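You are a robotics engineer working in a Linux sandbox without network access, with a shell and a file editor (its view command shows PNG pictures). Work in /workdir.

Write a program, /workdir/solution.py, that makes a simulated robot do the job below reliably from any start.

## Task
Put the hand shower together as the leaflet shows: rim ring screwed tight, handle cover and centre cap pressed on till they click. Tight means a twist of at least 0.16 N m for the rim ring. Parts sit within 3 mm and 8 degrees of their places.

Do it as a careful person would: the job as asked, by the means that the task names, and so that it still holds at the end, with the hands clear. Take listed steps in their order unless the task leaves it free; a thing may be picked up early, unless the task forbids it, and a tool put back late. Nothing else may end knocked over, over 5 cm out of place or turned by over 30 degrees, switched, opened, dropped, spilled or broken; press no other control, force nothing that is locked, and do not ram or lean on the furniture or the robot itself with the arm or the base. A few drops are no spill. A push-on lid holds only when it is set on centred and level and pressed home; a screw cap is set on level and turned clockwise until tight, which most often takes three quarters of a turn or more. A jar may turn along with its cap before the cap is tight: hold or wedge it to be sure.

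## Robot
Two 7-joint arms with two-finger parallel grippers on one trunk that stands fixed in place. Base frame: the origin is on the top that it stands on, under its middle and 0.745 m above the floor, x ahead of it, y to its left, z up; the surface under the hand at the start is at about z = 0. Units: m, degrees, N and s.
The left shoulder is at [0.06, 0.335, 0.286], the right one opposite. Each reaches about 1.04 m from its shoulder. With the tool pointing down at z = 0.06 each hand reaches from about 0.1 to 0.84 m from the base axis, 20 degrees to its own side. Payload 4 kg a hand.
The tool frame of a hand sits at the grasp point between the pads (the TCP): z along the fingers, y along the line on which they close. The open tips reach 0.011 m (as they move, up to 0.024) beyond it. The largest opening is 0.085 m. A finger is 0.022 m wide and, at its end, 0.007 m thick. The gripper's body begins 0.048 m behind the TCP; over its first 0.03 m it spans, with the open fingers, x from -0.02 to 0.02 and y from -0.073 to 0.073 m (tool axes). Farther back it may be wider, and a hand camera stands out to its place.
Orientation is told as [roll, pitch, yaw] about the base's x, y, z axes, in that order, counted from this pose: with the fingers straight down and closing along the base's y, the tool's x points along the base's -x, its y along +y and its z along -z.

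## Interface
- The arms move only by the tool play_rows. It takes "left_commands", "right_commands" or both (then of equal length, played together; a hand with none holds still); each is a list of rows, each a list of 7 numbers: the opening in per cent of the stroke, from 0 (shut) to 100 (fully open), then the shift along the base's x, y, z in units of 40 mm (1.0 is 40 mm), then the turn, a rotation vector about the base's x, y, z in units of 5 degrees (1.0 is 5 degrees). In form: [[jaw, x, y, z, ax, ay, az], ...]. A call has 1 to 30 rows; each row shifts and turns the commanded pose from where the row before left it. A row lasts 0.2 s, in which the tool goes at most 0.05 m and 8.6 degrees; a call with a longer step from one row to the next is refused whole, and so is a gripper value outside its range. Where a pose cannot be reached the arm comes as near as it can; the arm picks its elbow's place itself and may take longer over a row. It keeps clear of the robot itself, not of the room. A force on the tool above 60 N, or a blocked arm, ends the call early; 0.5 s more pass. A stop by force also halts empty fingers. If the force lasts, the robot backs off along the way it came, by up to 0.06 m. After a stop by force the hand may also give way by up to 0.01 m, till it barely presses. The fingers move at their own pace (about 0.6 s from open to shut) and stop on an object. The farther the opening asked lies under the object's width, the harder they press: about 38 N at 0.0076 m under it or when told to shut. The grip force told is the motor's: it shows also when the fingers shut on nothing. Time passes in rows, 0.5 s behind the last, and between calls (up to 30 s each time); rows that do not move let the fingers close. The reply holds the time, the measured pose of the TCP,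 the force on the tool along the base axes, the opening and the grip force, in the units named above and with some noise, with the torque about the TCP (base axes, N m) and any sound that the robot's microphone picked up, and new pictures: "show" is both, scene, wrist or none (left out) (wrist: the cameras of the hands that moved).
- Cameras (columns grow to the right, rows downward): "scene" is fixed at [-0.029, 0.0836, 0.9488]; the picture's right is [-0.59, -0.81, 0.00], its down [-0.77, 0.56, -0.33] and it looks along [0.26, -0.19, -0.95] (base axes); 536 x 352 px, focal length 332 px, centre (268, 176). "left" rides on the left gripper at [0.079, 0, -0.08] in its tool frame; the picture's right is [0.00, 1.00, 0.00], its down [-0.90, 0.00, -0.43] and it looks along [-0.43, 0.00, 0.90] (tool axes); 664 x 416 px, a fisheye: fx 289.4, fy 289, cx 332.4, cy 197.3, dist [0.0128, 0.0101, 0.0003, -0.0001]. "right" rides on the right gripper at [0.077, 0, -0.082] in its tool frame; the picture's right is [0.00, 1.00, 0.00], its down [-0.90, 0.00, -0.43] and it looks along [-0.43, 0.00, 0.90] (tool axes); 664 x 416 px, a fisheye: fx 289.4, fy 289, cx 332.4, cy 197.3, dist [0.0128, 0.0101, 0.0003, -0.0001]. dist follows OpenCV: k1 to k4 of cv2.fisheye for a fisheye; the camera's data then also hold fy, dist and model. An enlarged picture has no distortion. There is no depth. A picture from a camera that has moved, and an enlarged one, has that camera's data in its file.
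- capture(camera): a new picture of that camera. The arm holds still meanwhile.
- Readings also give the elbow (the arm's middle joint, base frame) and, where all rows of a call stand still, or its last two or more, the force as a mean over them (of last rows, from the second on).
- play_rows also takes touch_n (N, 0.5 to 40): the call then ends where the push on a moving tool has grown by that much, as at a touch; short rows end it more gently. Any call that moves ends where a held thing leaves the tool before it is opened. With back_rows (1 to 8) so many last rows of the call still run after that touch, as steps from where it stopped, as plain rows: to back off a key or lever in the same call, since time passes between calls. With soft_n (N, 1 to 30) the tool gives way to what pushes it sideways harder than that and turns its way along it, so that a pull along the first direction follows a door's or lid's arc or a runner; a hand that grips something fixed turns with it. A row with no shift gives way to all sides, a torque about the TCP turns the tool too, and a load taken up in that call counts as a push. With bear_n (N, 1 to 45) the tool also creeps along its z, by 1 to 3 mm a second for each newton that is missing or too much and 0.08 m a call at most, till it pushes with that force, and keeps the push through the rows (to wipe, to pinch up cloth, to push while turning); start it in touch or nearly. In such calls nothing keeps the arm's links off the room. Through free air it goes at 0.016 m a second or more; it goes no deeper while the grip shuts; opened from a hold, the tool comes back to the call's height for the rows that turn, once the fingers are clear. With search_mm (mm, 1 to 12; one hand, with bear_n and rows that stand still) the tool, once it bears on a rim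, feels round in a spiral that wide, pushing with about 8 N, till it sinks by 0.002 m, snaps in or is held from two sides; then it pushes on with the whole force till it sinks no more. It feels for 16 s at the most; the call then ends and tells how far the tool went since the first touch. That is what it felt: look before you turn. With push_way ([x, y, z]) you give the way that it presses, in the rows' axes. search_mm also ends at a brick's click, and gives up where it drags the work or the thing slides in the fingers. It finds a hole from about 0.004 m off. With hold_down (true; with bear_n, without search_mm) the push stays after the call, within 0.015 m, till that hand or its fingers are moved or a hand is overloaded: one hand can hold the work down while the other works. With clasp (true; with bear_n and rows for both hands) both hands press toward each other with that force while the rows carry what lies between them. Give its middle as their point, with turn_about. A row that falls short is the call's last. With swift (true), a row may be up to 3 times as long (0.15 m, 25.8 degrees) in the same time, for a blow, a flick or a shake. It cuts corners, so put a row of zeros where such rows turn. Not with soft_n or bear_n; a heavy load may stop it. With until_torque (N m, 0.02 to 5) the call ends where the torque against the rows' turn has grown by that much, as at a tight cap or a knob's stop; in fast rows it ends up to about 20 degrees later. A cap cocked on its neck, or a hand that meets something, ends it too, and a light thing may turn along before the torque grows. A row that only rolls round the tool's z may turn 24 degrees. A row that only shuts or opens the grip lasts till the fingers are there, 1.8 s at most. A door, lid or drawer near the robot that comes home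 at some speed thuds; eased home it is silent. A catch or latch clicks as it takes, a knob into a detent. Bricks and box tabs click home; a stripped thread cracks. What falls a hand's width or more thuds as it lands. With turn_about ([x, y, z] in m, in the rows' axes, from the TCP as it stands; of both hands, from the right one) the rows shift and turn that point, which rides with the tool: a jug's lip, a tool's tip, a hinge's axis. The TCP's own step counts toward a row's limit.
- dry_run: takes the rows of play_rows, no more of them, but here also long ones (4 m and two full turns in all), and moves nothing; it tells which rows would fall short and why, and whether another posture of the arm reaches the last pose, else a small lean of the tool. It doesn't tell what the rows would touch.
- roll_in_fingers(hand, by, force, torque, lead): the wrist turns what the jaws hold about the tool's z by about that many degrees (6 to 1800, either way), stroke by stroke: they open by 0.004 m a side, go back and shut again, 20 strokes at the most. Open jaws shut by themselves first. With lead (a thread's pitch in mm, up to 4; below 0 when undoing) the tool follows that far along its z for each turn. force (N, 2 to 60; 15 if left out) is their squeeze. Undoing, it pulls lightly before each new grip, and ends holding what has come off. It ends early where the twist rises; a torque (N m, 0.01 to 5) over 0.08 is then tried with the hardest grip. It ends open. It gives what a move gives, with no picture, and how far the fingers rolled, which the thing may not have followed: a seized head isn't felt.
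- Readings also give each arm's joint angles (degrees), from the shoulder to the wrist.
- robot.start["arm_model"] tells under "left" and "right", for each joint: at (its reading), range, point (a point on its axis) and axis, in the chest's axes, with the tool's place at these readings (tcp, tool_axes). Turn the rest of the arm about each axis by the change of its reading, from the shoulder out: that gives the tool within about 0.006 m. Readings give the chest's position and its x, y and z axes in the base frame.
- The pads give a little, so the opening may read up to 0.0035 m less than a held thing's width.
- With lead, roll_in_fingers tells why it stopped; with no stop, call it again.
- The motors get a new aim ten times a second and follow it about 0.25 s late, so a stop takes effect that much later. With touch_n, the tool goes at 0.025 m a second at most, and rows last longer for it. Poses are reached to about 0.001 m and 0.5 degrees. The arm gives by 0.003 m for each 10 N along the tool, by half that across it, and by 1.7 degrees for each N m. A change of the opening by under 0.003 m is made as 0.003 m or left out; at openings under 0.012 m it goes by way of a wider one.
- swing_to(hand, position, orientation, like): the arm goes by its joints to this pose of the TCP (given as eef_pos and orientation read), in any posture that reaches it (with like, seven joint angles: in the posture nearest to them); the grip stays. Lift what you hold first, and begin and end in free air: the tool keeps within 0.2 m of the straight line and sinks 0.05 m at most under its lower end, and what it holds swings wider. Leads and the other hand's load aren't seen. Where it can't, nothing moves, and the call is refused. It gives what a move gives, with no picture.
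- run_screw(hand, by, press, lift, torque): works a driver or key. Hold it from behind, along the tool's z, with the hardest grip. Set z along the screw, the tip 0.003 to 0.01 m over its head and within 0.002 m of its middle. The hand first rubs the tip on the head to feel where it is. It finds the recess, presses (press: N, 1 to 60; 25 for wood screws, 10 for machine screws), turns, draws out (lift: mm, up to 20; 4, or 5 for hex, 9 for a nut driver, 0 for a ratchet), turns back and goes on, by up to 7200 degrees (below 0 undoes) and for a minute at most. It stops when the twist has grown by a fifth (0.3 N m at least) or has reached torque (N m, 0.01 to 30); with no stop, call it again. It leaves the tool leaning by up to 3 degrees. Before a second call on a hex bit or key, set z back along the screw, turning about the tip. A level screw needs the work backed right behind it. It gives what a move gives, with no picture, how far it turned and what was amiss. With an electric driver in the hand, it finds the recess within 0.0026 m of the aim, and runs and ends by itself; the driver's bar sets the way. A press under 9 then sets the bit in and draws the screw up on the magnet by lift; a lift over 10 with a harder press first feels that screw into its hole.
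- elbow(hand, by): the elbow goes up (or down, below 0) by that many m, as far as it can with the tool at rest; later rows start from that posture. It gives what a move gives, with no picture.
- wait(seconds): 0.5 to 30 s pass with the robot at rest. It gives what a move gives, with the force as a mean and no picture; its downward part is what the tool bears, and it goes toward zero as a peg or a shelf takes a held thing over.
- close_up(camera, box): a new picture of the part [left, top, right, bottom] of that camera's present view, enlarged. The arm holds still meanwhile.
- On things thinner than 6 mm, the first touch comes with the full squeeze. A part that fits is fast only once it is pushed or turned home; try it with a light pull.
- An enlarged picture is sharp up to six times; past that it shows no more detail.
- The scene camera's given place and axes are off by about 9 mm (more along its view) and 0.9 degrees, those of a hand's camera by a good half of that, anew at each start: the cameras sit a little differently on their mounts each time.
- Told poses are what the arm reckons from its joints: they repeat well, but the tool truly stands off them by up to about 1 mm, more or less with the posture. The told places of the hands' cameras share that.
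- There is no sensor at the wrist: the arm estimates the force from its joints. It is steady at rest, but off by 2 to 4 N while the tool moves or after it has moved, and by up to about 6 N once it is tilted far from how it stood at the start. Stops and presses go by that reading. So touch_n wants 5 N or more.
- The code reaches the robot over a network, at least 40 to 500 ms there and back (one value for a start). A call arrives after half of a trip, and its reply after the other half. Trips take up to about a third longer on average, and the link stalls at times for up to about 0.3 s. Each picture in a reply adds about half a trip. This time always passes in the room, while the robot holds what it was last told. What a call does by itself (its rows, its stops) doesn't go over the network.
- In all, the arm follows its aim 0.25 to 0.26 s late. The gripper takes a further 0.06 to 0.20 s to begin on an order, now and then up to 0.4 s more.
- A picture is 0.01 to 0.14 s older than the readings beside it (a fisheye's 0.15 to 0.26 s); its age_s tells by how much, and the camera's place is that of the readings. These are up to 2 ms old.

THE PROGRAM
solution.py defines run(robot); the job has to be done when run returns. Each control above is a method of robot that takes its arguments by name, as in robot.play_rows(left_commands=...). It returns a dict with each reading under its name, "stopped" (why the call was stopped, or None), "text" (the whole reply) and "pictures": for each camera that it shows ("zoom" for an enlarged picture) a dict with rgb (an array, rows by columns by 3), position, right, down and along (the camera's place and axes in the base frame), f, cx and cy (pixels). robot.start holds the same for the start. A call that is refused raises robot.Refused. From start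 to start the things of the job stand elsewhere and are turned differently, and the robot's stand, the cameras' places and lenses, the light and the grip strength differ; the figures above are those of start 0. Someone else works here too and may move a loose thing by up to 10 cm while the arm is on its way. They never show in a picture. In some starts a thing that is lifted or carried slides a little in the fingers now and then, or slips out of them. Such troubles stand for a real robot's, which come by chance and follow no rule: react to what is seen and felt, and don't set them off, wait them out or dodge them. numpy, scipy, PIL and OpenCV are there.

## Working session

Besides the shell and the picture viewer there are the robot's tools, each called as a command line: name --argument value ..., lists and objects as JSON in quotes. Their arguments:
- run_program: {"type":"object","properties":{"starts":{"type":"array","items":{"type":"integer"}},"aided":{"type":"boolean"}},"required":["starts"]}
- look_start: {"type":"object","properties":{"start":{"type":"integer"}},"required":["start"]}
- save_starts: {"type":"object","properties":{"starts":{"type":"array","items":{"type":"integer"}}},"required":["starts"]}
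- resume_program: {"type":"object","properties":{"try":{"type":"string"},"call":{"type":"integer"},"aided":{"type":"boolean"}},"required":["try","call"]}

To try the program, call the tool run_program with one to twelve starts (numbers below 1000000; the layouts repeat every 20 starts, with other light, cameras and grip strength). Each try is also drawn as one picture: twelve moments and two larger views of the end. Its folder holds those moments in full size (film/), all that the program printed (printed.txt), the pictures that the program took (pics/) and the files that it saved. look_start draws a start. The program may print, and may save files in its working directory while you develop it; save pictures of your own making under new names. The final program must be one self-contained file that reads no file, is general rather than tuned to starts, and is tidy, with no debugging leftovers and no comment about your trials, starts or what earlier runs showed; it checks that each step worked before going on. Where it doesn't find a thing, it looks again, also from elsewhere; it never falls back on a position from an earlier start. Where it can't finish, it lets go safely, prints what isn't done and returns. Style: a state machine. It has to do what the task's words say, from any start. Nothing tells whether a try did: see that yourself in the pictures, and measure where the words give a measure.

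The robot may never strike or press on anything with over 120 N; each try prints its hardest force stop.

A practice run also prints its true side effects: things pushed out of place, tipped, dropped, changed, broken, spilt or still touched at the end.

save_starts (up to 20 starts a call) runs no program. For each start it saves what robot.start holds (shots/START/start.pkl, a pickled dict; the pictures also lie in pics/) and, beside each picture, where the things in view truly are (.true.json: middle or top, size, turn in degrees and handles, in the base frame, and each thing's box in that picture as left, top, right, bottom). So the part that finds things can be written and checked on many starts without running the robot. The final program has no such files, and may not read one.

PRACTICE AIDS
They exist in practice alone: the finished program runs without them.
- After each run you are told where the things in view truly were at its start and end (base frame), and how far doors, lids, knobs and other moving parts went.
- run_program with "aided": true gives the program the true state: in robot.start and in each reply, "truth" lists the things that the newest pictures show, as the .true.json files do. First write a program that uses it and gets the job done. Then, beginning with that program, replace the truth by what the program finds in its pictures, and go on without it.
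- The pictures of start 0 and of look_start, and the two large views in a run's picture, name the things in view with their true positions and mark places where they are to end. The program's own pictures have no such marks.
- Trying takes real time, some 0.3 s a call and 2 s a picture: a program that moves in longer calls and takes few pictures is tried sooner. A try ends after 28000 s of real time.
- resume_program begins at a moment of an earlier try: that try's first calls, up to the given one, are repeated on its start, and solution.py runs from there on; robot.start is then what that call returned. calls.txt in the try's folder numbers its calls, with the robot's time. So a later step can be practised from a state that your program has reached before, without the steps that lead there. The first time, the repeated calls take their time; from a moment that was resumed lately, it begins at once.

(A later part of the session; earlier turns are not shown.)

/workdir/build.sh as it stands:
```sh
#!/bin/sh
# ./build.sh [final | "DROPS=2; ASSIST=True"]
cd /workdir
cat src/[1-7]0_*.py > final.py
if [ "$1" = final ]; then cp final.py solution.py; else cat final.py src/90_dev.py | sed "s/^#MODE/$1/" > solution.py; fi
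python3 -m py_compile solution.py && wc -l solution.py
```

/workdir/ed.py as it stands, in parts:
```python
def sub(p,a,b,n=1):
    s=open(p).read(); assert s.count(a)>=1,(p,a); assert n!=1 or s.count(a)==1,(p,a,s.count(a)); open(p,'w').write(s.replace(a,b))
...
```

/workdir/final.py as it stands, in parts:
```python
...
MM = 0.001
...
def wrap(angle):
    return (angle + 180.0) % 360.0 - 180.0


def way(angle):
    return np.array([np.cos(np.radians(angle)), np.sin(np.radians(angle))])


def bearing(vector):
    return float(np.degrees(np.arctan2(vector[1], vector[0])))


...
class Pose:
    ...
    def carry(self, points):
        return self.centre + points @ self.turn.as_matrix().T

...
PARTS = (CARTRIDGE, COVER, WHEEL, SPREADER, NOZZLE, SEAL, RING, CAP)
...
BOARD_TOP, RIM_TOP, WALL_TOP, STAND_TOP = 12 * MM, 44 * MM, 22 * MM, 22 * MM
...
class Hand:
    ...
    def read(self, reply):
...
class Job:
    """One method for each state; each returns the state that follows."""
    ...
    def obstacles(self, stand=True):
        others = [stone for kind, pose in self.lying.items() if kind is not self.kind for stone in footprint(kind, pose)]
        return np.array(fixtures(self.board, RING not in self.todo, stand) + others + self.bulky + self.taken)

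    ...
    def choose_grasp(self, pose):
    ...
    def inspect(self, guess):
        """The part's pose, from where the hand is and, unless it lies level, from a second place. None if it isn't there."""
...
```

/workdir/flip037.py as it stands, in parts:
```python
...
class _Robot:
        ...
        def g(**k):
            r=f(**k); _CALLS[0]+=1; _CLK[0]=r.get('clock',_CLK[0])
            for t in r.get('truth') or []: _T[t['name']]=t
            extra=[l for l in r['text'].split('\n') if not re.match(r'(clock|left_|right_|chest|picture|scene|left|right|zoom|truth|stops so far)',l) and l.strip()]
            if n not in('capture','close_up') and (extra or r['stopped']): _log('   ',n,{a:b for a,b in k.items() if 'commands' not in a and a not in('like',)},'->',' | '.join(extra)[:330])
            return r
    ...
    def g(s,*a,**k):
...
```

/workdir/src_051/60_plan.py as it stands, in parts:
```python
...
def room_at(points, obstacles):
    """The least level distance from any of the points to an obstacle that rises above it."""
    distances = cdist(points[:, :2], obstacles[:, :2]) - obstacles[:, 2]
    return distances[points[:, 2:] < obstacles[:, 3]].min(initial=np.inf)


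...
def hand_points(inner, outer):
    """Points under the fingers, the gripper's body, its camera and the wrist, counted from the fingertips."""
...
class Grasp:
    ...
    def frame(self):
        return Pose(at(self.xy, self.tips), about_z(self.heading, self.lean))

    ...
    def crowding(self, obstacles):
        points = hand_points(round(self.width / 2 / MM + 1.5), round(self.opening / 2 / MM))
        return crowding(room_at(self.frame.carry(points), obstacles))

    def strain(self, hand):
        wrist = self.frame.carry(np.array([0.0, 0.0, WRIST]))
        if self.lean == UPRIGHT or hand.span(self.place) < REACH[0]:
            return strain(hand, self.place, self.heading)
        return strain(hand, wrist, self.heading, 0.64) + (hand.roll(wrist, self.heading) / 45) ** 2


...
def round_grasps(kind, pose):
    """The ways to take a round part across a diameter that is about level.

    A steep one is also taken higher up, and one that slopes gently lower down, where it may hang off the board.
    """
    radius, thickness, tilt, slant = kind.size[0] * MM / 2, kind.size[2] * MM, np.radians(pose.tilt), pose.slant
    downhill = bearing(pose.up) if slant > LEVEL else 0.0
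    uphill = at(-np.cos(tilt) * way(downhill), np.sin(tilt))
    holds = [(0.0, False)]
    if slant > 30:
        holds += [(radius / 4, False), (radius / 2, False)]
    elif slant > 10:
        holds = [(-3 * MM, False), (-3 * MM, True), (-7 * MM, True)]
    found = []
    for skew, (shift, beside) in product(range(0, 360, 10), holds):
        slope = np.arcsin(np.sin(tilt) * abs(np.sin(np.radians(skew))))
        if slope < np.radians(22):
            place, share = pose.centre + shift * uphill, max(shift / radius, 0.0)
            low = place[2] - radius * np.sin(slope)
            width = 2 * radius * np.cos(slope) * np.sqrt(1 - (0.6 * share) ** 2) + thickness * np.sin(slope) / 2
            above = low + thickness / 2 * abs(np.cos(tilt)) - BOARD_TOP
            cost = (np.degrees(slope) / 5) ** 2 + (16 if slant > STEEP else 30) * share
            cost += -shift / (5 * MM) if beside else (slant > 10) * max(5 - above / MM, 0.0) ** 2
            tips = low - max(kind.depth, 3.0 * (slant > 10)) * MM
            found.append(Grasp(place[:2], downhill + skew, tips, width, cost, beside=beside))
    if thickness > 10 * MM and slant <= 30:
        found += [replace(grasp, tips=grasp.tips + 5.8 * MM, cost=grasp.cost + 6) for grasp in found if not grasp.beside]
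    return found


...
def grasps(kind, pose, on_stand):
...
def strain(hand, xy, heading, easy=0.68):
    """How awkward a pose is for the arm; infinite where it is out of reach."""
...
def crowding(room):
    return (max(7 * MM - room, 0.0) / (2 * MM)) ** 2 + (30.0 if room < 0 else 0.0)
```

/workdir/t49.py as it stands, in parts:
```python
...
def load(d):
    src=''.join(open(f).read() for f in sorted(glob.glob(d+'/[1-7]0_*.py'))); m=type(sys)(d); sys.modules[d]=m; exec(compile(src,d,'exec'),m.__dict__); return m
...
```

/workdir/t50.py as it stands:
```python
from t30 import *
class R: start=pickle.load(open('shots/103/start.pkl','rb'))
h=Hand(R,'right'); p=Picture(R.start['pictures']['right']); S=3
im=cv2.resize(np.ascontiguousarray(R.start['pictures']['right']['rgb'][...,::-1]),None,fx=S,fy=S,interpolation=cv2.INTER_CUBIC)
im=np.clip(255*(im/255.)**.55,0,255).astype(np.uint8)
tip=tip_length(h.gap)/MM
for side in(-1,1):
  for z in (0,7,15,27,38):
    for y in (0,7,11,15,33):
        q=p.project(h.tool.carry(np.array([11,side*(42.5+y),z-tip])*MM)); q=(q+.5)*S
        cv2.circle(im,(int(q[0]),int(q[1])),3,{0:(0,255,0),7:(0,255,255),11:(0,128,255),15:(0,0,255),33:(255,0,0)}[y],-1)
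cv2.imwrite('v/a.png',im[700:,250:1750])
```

```bash
cd /workdir && cat > t60.py <<'EOF'
import pickle,glob,sys,json
G={}
for f in sorted(glob.glob((sys.argv[1] if len(sys.argv)>1 else 'src')+'/[1-7]0_*.py')): exec(open(f).read(),globals())
class R:
    start=pickle.load(open('shots/103/start.pkl','rb'))
def P(t): return Pose(np.array(t[0]),Rotation.from_quat(t[1]))
K={k.name:k for k in PARTS}
for f in sorted(glob.glob('runs/049_start*/d*inspect.pkl')+glob.glob('runs/050_start*/d*inspect.pkl')+glob.glob('runs/04[34]_start*/d*inspect.pkl')+glob.glob('runs/03[4-9]_start*/d*inspect.pkl')):
    d=pickle.load(open(f,'rb'))
    if d.get('result') is None or K[d['kind']].long or d['kind']=='rim seal': continue
    pose=P(d['result'])
    if not 25<pose.slant<55: continue
    j=Job(R); j.todo=[K[n] for n in d['todo']]; j.body=P(d['body']); j.lying={K[n]:P(p) for n,p in d['lying'].items()}
    out=[]
    for h in j.hands:
        j.hand=h
        try: g=j.choose_grasp(pose)
        except Trouble: continue
        up=bearing(pose.up); sh=-(g.xy-pose.centre[:2])@way(up)/np.cos(np.radians(pose.slant))
        out.append(f"{g.hand.side[0]} skew {wrap(2*(g.heading-up))/2:4.0f} shift {sh*1000:5.1f} bes {int(g.beside)} tips {g.tips*1000:4.1f} cost {g.cost:5.1f}")
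    print(f[5:-12],d['kind'][:8],f'tilt {pose.tilt:.0f} z {pose.centre[2]*1000:.0f} |',' | '.join(out))
EOF
python3 t60.py | tee /tmp/before.txt
```

```text
036_start45/d015 swirl wh tilt 33 z 15 | l skew    0 shift   0.0 bes 0 tips 11.8 cost   1.6 | r skew    0 shift   0.0 bes 0 tips 11.8 cost   0.8
036_start60/d044 swirl wh tilt 32 z 15 | r skew    0 shift  11.5 bes 0 tips 18.1 cost  21.2 | r skew    0 shift  11.5 bes 0 tips 18.1 cost  16.6
036_start60/d047 swirl wh tilt 25 z 13 | r skew    0 shift  -7.0 bes 1 tips  7.0 cost  17.9 | r skew    0 shift  -7.0 bes 1 tips  7.0 cost  13.2
036_start65/d015 swirl wh tilt 33 z 14 | l skew    0 shift   0.0 bes 0 tips 11.3 cost   1.6 | r skew    0 shift   0.0 bes 0 tips 11.3 cost   0.8
036_start72/d013 swirl wh tilt 31 z 15 | l skew    0 shift   0.0 bes 0 tips 12.4 cost   1.4 | l skew    0 shift   0.0 bes 0 tips 12.4 cost   6.1
049_start160/d015 swirl wh tilt 32 z 15 | r skew    0 shift  11.5 bes 0 tips 17.7 cost  21.1 | r skew    0 shift  11.5 bes 0 tips 17.7 cost  16.5
049_start164/d015 swirl wh tilt 28 z 14 | l skew    0 shift  -3.0 bes 1 tips  9.5 cost   1.9 | r skew    0 shift  -3.0 bes 1 tips  9.5 cost   1.6
050_start165/d015 swirl wh tilt 34 z 16 | l skew    0 shift   0.0 bes 0 tips 12.8 cost   1.6 | r skew    0 shift   0.0 bes 0 tips 12.8 cost   0.8
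050_start168/d014 swirl wh tilt 32 z 15 | l skew    0 shift   0.0 bes 0 tips 12.1 cost   1.4 | l skew    0 shift   0.0 bes 0 tips 12.1 cost   6.3
050_start172/d014 swirl wh tilt 31 z 14 | l skew    0 shift   0.0 bes 0 tips 11.2 cost   1.4 | l skew    0 shift   0.0 bes 0 tips 11.2 cost   6.1
050_start175/d018 swirl wh tilt 28 z 13 | l skew    0 shift  -3.0 bes 0 tips  9.0 cost   3.6 | l skew    0 shift  -3.0 bes 0 tips  9.0 cost   8.5
050_start175/d021 swirl wh tilt 28 z 13 | l skew    0 shift  -3.0 bes 0 tips  8.6 cost   5.0 | l skew    0 shift  -3.0 bes 0 tips  8.6 cost   9.9
```

```bash
cd /workdir && rm -rf src_try && cp -r src src_try && python3 - <<'EOF'
from ed import sub
p='/workdir/src_try/60_plan.py'
sub(p,"""    holds = [(0.0, False)]
    if slant > 30:
        holds += [(radius / 4, False), (radius / 2, False)]
    elif slant > 10:
        holds = [(-3 * MM, False), (-3 * MM, True), (-7 * MM, True)]
""","""    holds = [(0.0, False)]
    if slant > 40:
        holds += [(radius / 4, False), (radius / 2, False)]
    elif 10 < slant <= 30:
        holds = [(-3 * MM, False), (-3 * MM, True), (-7 * MM, True)]
""")
EOF
python3 t60.py src_try | diff - /tmp/before.txt; cat > t61.py <<'EOF'
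exec(open('t60.py').read().split("for f in sorted(glob.glob('runs")[0])
for f in (glob.glob('runs/049_start160/d015_inspect.pkl')+glob.glob('runs/036_start60/d044_inspect.pkl')):
    d=pickle.load(open(f,'rb')); pose=P(d['result'])
    j=Job(R); j.todo=[K[n] for n in d['todo']]; j.body=P(d['body']); j.lying={K[n]:P(p) for n,p in d['lying'].items()}
    ob=j.obstacles(); rows=[]; up=bearing(pose.up)
    print(f,{k.name:np.round(p.centre*1000).tolist() for k,p in j.lying.items()})
    for g in grasps(j.kind,pose,False):
        lowest = BOARD_TOP + MM if not g.beside else 0.0
        gg=replace(g,tips=max(g.tips,lowest)); room=room_at(gg.frame.carry(hand_points(round(g.width/2/MM+1.5),round(g.opening/2/MM))),ob)
        sh=-(g.xy-pose.centre[:2])@way(up)/np.cos(np.radians(pose.slant))
        rows.append((g.cost+crowding(room)+min(g.strain(h) for h in j.hands),wrap(g.heading-up),sh*1000,g.beside,g.tips*1000,room*1000,g.cost))
    for r in sorted(rows)[:8]: print('  tot %.1f skew %.0f shift %.1f bes %d tips %.1f room %.1f cost %.1f'%r)
EOF
python3 t61.py src_try; python3 t50.py
```

```text
2c2
< 036_start60/d044 swirl wh tilt 32 z 15 | r skew  -20 shift   0.0 bes 0 tips  7.8 cost  23.8 | r skew  -20 shift   0.0 bes 0 tips  7.8 cost  18.8
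---
> 036_start60/d044 swirl wh tilt 32 z 15 | r skew    0 shift  11.5 bes 0 tips 18.1 cost  21.2 | r skew    0 shift  11.5 bes 0 tips 18.1 cost  16.6
6c6
< 049_start160/d015 swirl wh tilt 32 z 15 | r skew  -20 shift   0.0 bes 0 tips  7.3 cost  25.1 | r skew  -20 shift   0.0 bes 0 tips  7.3 cost  20.1
---
> 049_start160/d015 swirl wh tilt 32 z 15 | r skew    0 shift  11.5 bes 0 tips 17.7 cost  21.1 | r skew    0 shift  11.5 bes 0 tips 17.7 cost  16.5
runs/049_start160/d015_inspect.pkl {'swirl wheel': [143.0, 155.0, 16.0], 'spreader plate': [315.0, -66.0, 16.0], 'nozzle plate': [147.0, 96.0, 18.0], 'rim seal': [218.0, 168.0, 14.0], 'rim ring': [152.0, 11.0, 19.0], 'centre cap': [175.0, -231.0, 18.0]}
  tot 19.8 skew -20 shift 0.0 bes 0 tips 7.3 room 3.1 cost 15.3
  tot 20.3 skew 160 shift 0.0 bes 0 tips 7.3 room 3.1 cost 15.3
  tot 37.5 skew -30 shift 0.0 bes 0 tips 5.4 room 9.4 cost 36.9
  tot 38.5 skew 150 shift 0.0 bes 0 tips 5.4 room 9.4 cost 36.9
  tot 51.3 skew -170 shift 0.0 bes 0 tips 9.4 room -1.5 cost 2.6
  tot 52.1 skew 10 shift 0.0 bes 0 tips 9.4 room -1.5 cost 2.6
  tot 53.8 skew -10 shift 0.0 bes 0 tips 9.4 room -2.0 cost 2.6
  tot 53.9 skew 170 shift 0.0 bes 0 tips 9.4 room -2.0 cost 2.6
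runs/036_start60/d044_inspect.pkl {'swirl wheel': [141.0, 152.0, 16.0], 'spreader plate': [314.0, -66.0, 16.0], 'nozzle plate': [146.0, 95.0, 18.0], 'rim seal': [215.0, 166.0, 14.0], 'rim ring': [152.0, 8.0, 19.0], 'centre cap': [176.0, -233.0, 18.0]}
  tot 18.5 skew -20 shift 0.0 bes 0 tips 7.8 room 2.2 cost 11.9
  tot 19.1 skew 160 shift 0.0 bes 0 tips 7.8 room 2.2 cost 11.9
  tot 31.8 skew -30 shift 0.0 bes 0 tips 5.9 room 8.5 cost 31.2
  tot 32.7 skew 150 shift 0.0 bes 0 tips 5.9 room 8.5 cost 31.2
  tot 53.0 skew -170 shift 0.0 bes 0 tips 9.9 room -2.1 cost 1.6
  tot 53.9 skew 10 shift 0.0 bes 0 tips 9.9 room -2.1 cost 1.6
  tot 56.8 skew -10 shift 0.0 bes 0 tips 9.9 room -2.8 cost 1.6
  tot 56.9 skew 170 shift 0.0 bes 0 tips 9.9 room -2.8 cost 1.6
```

View /workdir/v/a.png

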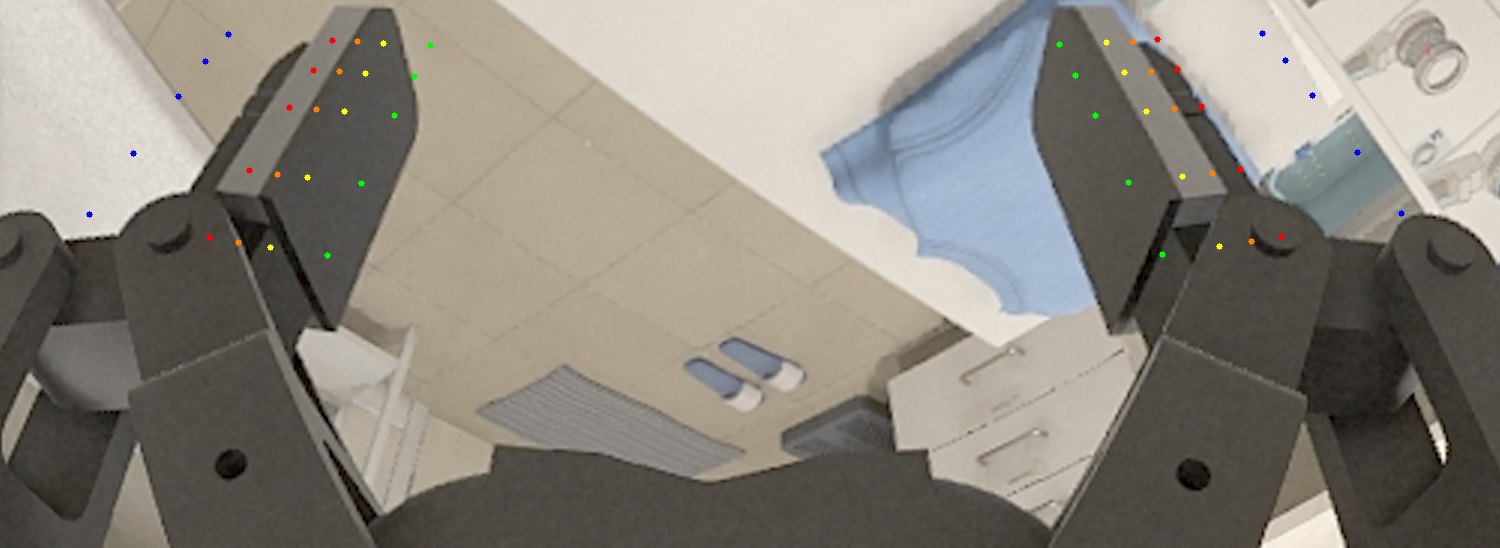

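```bash
cd /workdir && cp src_try/60_plan.py src/60_plan.py && ./build.sh "FIRST=2; LAST=3"
```

```text
1972 solution.py
```

run_program --starts '[200,220,240,260,280,300]' --aided true

```text
start 200: the program ran to its end; ended at 437 s after 215 calls; force stops 0; side effects: none; picture: runs/055_start200/film.png
truly, at the start (base frame, m): bead cartridge middle [0.158, -0.166, 0.02], turned 94.0 degrees; swirl wheel middle [0.133, 0.158, 0.015], turned -165.0 degrees; spreader plate middle [0.313, -0.067, 0.016], turned -22.0 degrees; nozzle plate middle [0.146, 0.093, 0.018], turned 9.0 degrees; rim seal middle [0.215, 0.165, 0.022], turned -90.0 degrees; handle cover middle [0.26, -0.25, 0.019], turned 142.0 degrees; rim ring middle [0.151, 0.008, 0.019], turned -88.0 degrees; centre cap middle [0.174, -0.232, 0.018], turned 179.0 degrees; hand shower leaflet middle [0.506, -0.041, 0.133], turned -90.0 degrees; blue pyjama top middle [0.464, -0.46, 0.039], its own corners (two of the hem, then the upper outer ends) [[0.32, -0.581, 0.002], [0.608, -0.58, 0.002], [0.534, -0.481, 0.047], [0.396, -0.476, 0.047]], the middle of its top edge [0.465, -0.56, 0.047], 43% lying open; folded pyjama top middle [0.464, -0.472, 0.01], turned -91.0 degrees; hand shower board middle [0.26, -0.06, 0.015], turned -90.0 degrees; shower body middle [0.24, -0.092, 0.033], turned -90.0 degrees
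truly, at the end (base frame, m): bead cartridge middle [0.158, -0.166, 0.02], turned 94.0 degrees; swirl wheel middle [0.133, 0.158, 0.015], turned -165.0 degrees; spreader plate middle [0.313, -0.067, 0.016], turned -22.0 degrees; nozzle plate middle [0.146, 0.093, 0.018], turned 9.0 degrees; rim seal middle [0.215, 0.165, 0.022], turned -90.0 degrees; handle cover middle [0.26, -0.25, 0.019], turned 142.0 degrees; rim ring middle [0.151, 0.008, 0.019], turned -88.0 degrees; centre cap middle [0.174, -0.232, 0.018], turned 179.0 degrees; blue pyjama top middle [0.464, -0.46, 0.039], its own corners (two of the hem, then the upper outer ends) [[0.32, -0.581, 0.002], [0.608, -0.58, 0.002], [0.534, -0.481, 0.047], [0.396, -0.476, 0.047]], the middle of its top edge [0.465, -0.56, 0.047], 43% lying open
swirl wheel: the shower body is not where the board has it
swirl wheel: the shower body is not where the board has it
swirl wheel: the shower body is not where the board has it
swirl wheel: the shower body is not where the board has it
swirl wheel: the shower body is not where the board has it
swirl wheel: the shower body is not where the board has it
swirl wheel: the shower body is not where the board has it
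swirl wheel: the shower body is not where the board has it
swirl wheel: the shower body is not where the board has it
swirl wheel: the shower body is not where the board has it
swirl wheel: the shower body is not where the board has it
swirl wheel: the shower body is not where the board has it
swirl wheel: the shower body is not where the board has it
swirl wheel: the shower body is not where the board has it
swirl wheel: the shower body is not where the board has it
Not done: swirl wheel

start 220: the program ran to its end; ended at 446 s after 215 calls; force stops 0; side effects: none; picture: runs/055_start220/film.png
truly, at the start (base frame, m): bead cartridge middle [0.158, -0.166, 0.02], turned 94.0 degrees; swirl wheel middle [0.133, 0.158, 0.015], turned -165.0 degrees; spreader plate middle [0.313, -0.067, 0.016], turned -22.0 degrees; nozzle plate middle [0.146, 0.093, 0.018], turned 9.0 degrees; rim seal middle [0.215, 0.165, 0.022], turned -90.0 degrees; handle cover middle [0.26, -0.25, 0.019], turned 142.0 degrees; rim ring middle [0.151, 0.008, 0.019], turned -88.0 degrees; centre cap middle [0.174, -0.232, 0.018], turned 179.0 degrees; hand shower leaflet middle [0.506, -0.041, 0.133], turned -90.0 degrees; blue pyjama top middle [0.464, -0.46, 0.039], its own corners (two of the hem, then the upper outer ends) [[0.32, -0.581, 0.002], [0.608, -0.58, 0.002], [0.534, -0.481, 0.047], [0.396, -0.476, 0.047]], the middle of its top edge [0.465, -0.56, 0.047], 43% lying open; folded pyjama top middle [0.464, -0.472, 0.01], turned -91.0 degrees; hand shower board middle [0.26, -0.06, 0.015], turned -90.0 degrees; shower body middle [0.24, -0.092, 0.033], turned -90.0 degrees
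truly, at the end (base frame, m): bead cartridge middle [0.158, -0.166, 0.02], turned 94.0 degrees; swirl wheel middle [0.133, 0.158, 0.015], turned -165.0 degrees; spreader plate middle [0.313, -0.067, 0.016], turned -22.0 degrees; nozzle plate middle [0.146, 0.093, 0.018], turned 9.0 degrees; rim seal middle [0.215, 0.165, 0.022], turned -90.0 degrees; handle cover middle [0.26, -0.25, 0.019], turned 142.0 degrees; rim ring middle [0.151, 0.008, 0.019], turned -88.0 degrees; centre cap middle [0.174, -0.232, 0.018], turned 179.0 degrees; blue pyjama top middle [0.464, -0.46, 0.039], its own corners (two of the hem, then the upper outer ends) [[0.32, -0.581, 0.002], [0.608, -0.58, 0.002], [0.534, -0.481, 0.047], [0.396, -0.476, 0.047]], the middle of its top edge [0.465, -0.56, 0.047], 43% lying open
swirl wheel: the shower body is not where the board has it
swirl wheel: the shower body is not where the board has it
swirl wheel: the shower body is not where the board has it
swirl wheel: the shower body is not where the board has it
swirl wheel: the shower body is not where the board has it
swirl wheel: the shower body is not where the board has it
swirl wheel: the shower body is not where the board has it
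swirl wheel: the shower body is not where the board has it
swirl wheel: the shower body is not where the board has it
swirl wheel: the shower body is not where the board has it
swirl wheel: the shower body is not where the board has it
swirl wheel: the shower body is not where the board has it
swirl wheel: the shower body is not where the board has it
swirl wheel: the shower body is not where the board has it
swirl wheel: the shower body is not where the board has it
Not done: swirl wheel

start 240: the program ran to its end; ended at 411 s after 215 calls; force stops 0; side effects: none; picture: runs/055_start240/film.png
truly, at the start (base frame, m): bead cartridge middle [0.158, -0.166, 0.02], turned 94.0 degrees; swirl wheel middle [0.133, 0.158, 0.015], turned -165.0 degrees; spreader plate middle [0.313, -0.067, 0.016], turned -22.0 degrees; nozzle plate middle [0.146, 0.093, 0.018], turned 9.0 degrees; rim seal middle [0.215, 0.165, 0.022], turned -90.0 degrees; handle cover middle [0.26, -0.25, 0.019], turned 142.0 degrees; rim ring middle [0.151, 0.008, 0.019], turned -88.0 degrees; centre cap middle [0.174, -0.232, 0.018], turned 179.0 degrees; hand shower leaflet middle [0.506, -0.041, 0.133], turned -90.0 degrees; blue pyjama top middle [0.464, -0.46, 0.039], its own corners (two of the hem, then the upper outer ends) [[0.32, -0.581, 0.002], [0.608, -0.58, 0.002], [0.534, -0.481, 0.047], [0.396, -0.476, 0.047]], the middle of its top edge [0.465, -0.56, 0.047], 43% lying open; folded pyjama top middle [0.464, -0.472, 0.01], turned -91.0 degrees; hand shower board middle [0.26, -0.06, 0.015], turned -90.0 degrees; shower body middle [0.24, -0.092, 0.033], turned -90.0 degrees
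truly, at the end (base frame, m): bead cartridge middle [0.158, -0.166, 0.02], turned 94.0 degrees; swirl wheel middle [0.133, 0.158, 0.015], turned -165.0 degrees; spreader plate middle [0.313, -0.067, 0.016], turned -22.0 degrees; nozzle plate middle [0.146, 0.093, 0.018], turned 9.0 degrees; rim seal middle [0.215, 0.165, 0.022], turned -90.0 degrees; handle cover middle [0.26, -0.25, 0.019], turned 142.0 degrees; rim ring middle [0.151, 0.008, 0.019], turned -88.0 degrees; centre cap middle [0.174, -0.232, 0.018], turned 179.0 degrees; blue pyjama top middle [0.464, -0.46, 0.039], its own corners (two of the hem, then the upper outer ends) [[0.32, -0.581, 0.002], [0.608, -0.58, 0.002], [0.534, -0.481, 0.047], [0.396, -0.476, 0.047]], the middle of its top edge [0.465, -0.56, 0.047], 43% lying open
swirl wheel: the shower body is not where the board has it
swirl wheel: the shower body is not where the board has it
swirl wheel: the shower body is not where the board has it
swirl wheel: the shower body is not where the board has it
swirl wheel: the shower body is not where the board has it
swirl wheel: the shower body is not where the board has it
swirl wheel: the shower body is not where the board has it
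swirl wheel: the shower body is not where the board has it
swirl wheel: the shower body is not where the board has it
swirl wheel: the shower body is not where the board has it
swirl wheel: the shower body is not where the board has it
swirl wheel: the shower body is not where the board has it
swirl wheel: the shower body is not where the board has it
swirl wheel: the shower body is not where the board has it
swirl wheel: the shower body is not where the board has it
Not done: swirl wheel

start 260: the program ran to its end; ended at 405 s after 215 calls; force stops 0; side effects: none; picture: runs/055_start260/film.png
truly, at the start (base frame, m): bead cartridge middle [0.158, -0.166, 0.02], turned 94.0 degrees; swirl wheel middle [0.133, 0.158, 0.015], turned -165.0 degrees; spreader plate middle [0.313, -0.067, 0.016], turned -22.0 degrees; nozzle plate middle [0.146, 0.093, 0.018], turned 9.0 degrees; rim seal middle [0.215, 0.165, 0.022], turned -90.0 degrees; handle cover middle [0.26, -0.25, 0.019], turned 142.0 degrees; rim ring middle [0.151, 0.008, 0.019], turned -88.0 degrees; centre cap middle [0.174, -0.232, 0.018], turned 179.0 degrees; hand shower leaflet middle [0.506, -0.041, 0.133], turned -90.0 degrees; blue pyjama top middle [0.464, -0.46, 0.039], its own corners (two of the hem, then the upper outer ends) [[0.32, -0.581, 0.002], [0.608, -0.58, 0.002], [0.534, -0.481, 0.047], [0.396, -0.476, 0.047]], the middle of its top edge [0.465, -0.56, 0.047], 43% lying open; folded pyjama top middle [0.464, -0.472, 0.01], turned -91.0 degrees; hand shower board middle [0.26, -0.06, 0.015], turned -90.0 degrees; shower body middle [0.24, -0.092, 0.033], turned -90.0 degrees
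truly, at the end (base frame, m): bead cartridge middle [0.158, -0.166, 0.02], turned 94.0 degrees; swirl wheel middle [0.133, 0.158, 0.015], turned -165.0 degrees; spreader plate middle [0.313, -0.067, 0.016], turned -22.0 degrees; nozzle plate middle [0.146, 0.093, 0.018], turned 9.0 degrees; rim seal middle [0.215, 0.165, 0.022], turned -90.0 degrees; handle cover middle [0.26, -0.25, 0.019], turned 142.0 degrees; rim ring middle [0.151, 0.008, 0.019], turned -88.0 degrees; centre cap middle [0.174, -0.232, 0.018], turned 179.0 degrees; blue pyjama top middle [0.464, -0.46, 0.039], its own corners (two of the hem, then the upper outer ends) [[0.32, -0.581, 0.002], [0.608, -0.58, 0.002], [0.534, -0.481, 0.047], [0.396, -0.476, 0.047]], the middle of its top edge [0.465, -0.56, 0.047], 43% lying open
swirl wheel: the shower body is not where the board has it
swirl wheel: the shower body is not where the board has it
swirl wheel: the shower body is not where the board has it
swirl wheel: the shower body is not where the board has it
swirl wheel: the shower body is not where the board has it
swirl wheel: the shower body is not where the board has it
swirl wheel: the shower body is not where the board has it
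swirl wheel: the shower body is not where the board has it
swirl wheel: the shower body is not where the board has it
swirl wheel: the shower body is not where the board has it
swirl wheel: the shower body is not where the board has it
swirl wheel: the shower body is not where the board has it
swirl wheel: the shower body is not where the board has it
swirl wheel: the shower body is not where the board has it
swirl wheel: the shower body is not where the board has it
Not done: swirl wheel

start 280: the program ran to its end; ended at 470 s after 215 calls; force stops 0; side effects: none; picture: runs/055_start280/film.png
truly, at the start (base frame, m): bead cartridge middle [0.158, -0.166, 0.02], turned 94.0 degrees; swirl wheel middle [0.133, 0.158, 0.015], turned -165.0 degrees; spreader plate middle [0.313, -0.067, 0.016], turned -22.0 degrees; nozzle plate middle [0.146, 0.093, 0.018], turned 9.0 degrees; rim seal middle [0.215, 0.165, 0.022], turned -90.0 degrees; handle cover middle [0.26, -0.25, 0.019], turned 142.0 degrees; rim ring middle [0.151, 0.008, 0.019], turned -88.0 degrees; centre cap middle [0.174, -0.232, 0.018], turned 179.0 degrees; hand shower leaflet middle [0.506, -0.041, 0.133], turned -90.0 degrees; hand shower board middle [0.26, -0.06, 0.015], turned -90.0 degrees; shower body middle [0.24, -0.092, 0.033], turned -90.0 degrees; blue pyjama top middle [0.464, -0.46, 0.039], its own corners (two of the hem, then the upper outer ends) [[0.32, -0.581, 0.002], [0.608, -0.58, 0.002], [0.534, -0.481, 0.047], [0.396, -0.476, 0.047]], the middle of its top edge [0.465, -0.56, 0.047], 43% lying open; folded pyjama top middle [0.464, -0.472, 0.01], turned -91.0 degrees
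truly, at the end (base frame, m): bead cartridge middle [0.158, -0.166, 0.02], turned 94.0 degrees; swirl wheel middle [0.133, 0.158, 0.015], turned -165.0 degrees; spreader plate middle [0.313, -0.067, 0.016], turned -22.0 degrees; nozzle plate middle [0.146, 0.093, 0.018], turned 9.0 degrees; rim seal middle [0.215, 0.165, 0.022], turned -90.0 degrees; handle cover middle [0.26, -0.25, 0.019], turned 142.0 degrees; rim ring middle [0.151, 0.008, 0.019], turned -88.0 degrees; centre cap middle [0.174, -0.232, 0.018], turned 179.0 degrees; blue pyjama top middle [0.464, -0.46, 0.039], its own corners (two of the hem, then the upper outer ends) [[0.32, -0.581, 0.002], [0.608, -0.58, 0.002], [0.534, -0.481, 0.047], [0.396, -0.476, 0.047]], the middle of its top edge [0.465, -0.56, 0.047], 43% lying open
swirl wheel: the shower body is not where the board has it
swirl wheel: the shower body is not where the board has it
swirl wheel: the shower body is not where the board has it
swirl wheel: the shower body is not where the board has it
swirl wheel: the shower body is not where the board has it
swirl wheel: the shower body is not where the board has it
swirl wheel: the shower body is not where the board has it
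swirl wheel: the shower body is not where the board has it
swirl wheel: the shower body is not where the board has it
swirl wheel: the shower body is not where the board has it
swirl wheel: the shower body is not where the board has it
swirl wheel: the shower body is not where the board has it
swirl wheel: the shower body is not where the board has it
swirl wheel: the shower body is not where the board has it
swirl wheel: the shower body is not where the board has it
Not done: swirl wheel

start 300: the program ran to its end; ended at 430 s after 215 calls; force stops 0; side effects: none; picture: runs/055_start300/film.png
truly, at the start (base frame, m): bead cartridge middle [0.158, -0.166, 0.02], turned 94.0 degrees; swirl wheel middle [0.133, 0.158, 0.015], turned -165.0 degrees; spreader plate middle [0.313, -0.067, 0.016], turned -22.0 degrees; nozzle plate middle [0.146, 0.093, 0.018], turned 9.0 degrees; rim seal middle [0.215, 0.165, 0.022], turned -90.0 degrees; handle cover middle [0.26, -0.25, 0.019], turned 142.0 degrees; rim ring middle [0.151, 0.008, 0.019], turned -88.0 degrees; centre cap middle [0.174, -0.232, 0.018], turned 179.0 degrees; hand shower leaflet middle [0.506, -0.041, 0.133], turned -90.0 degrees; blue pyjama top middle [0.464, -0.46, 0.039], its own corners (two of the hem, then the upper outer ends) [[0.32, -0.581, 0.002], [0.608, -0.58, 0.002], [0.534, -0.481, 0.047], [0.396, -0.476, 0.047]], the middle of its top edge [0.465, -0.56, 0.047], 43% lying open; folded pyjama top middle [0.464, -0.472, 0.01], turned -91.0 degrees; hand shower board middle [0.26, -0.06, 0.015], turned -90.0 degrees; shower body middle [0.24, -0.092, 0.033], turned -90.0 degrees
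truly, at the end (base frame, m): bead cartridge middle [0.158, -0.166, 0.02], turned 94.0 degrees; swirl wheel middle [0.133, 0.158, 0.015], turned -165.0 degrees; spreader plate middle [0.313, -0.067, 0.016], turned -22.0 degrees; nozzle plate middle [0.146, 0.093, 0.018], turned 9.0 degrees; rim seal middle [0.215, 0.165, 0.022], turned -90.0 degrees; handle cover middle [0.26, -0.25, 0.019], turned 142.0 degrees; rim ring middle [0.151, 0.008, 0.019], turned -88.0 degrees; centre cap middle [0.174, -0.232, 0.018], turned 179.0 degrees; blue pyjama top middle [0.464, -0.46, 0.039], its own corners (two of the hem, then the upper outer ends) [[0.32, -0.581, 0.002], [0.608, -0.58, 0.002], [0.534, -0.481, 0.047], [0.396, -0.476, 0.047]], the middle of its top edge [0.465, -0.56, 0.047], 43% lying open
swirl wheel: the shower body is not where the board has it
swirl wheel: the shower body is not where the board has it
swirl wheel: the shower body is not where the board has it
swirl wheel: the shower body is not where the board has it
swirl wheel: the shower body is not where the board has it
swirl wheel: the shower body is not where the board has it
swirl wheel: the shower body is not where the board has it
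swirl wheel: the shower body is not where the board has it
swirl wheel: the shower body is not where the board has it
swirl wheel: the shower body is not where the board has it
swirl wheel: the shower body is not where the board has it
swirl wheel: the shower body is not where the board has it
swirl wheel: the shower body is not where the board has it
swirl wheel: the shower body is not where the board has it
swirl wheel: the shower body is not where the board has it
Not done: swirl wheel
```

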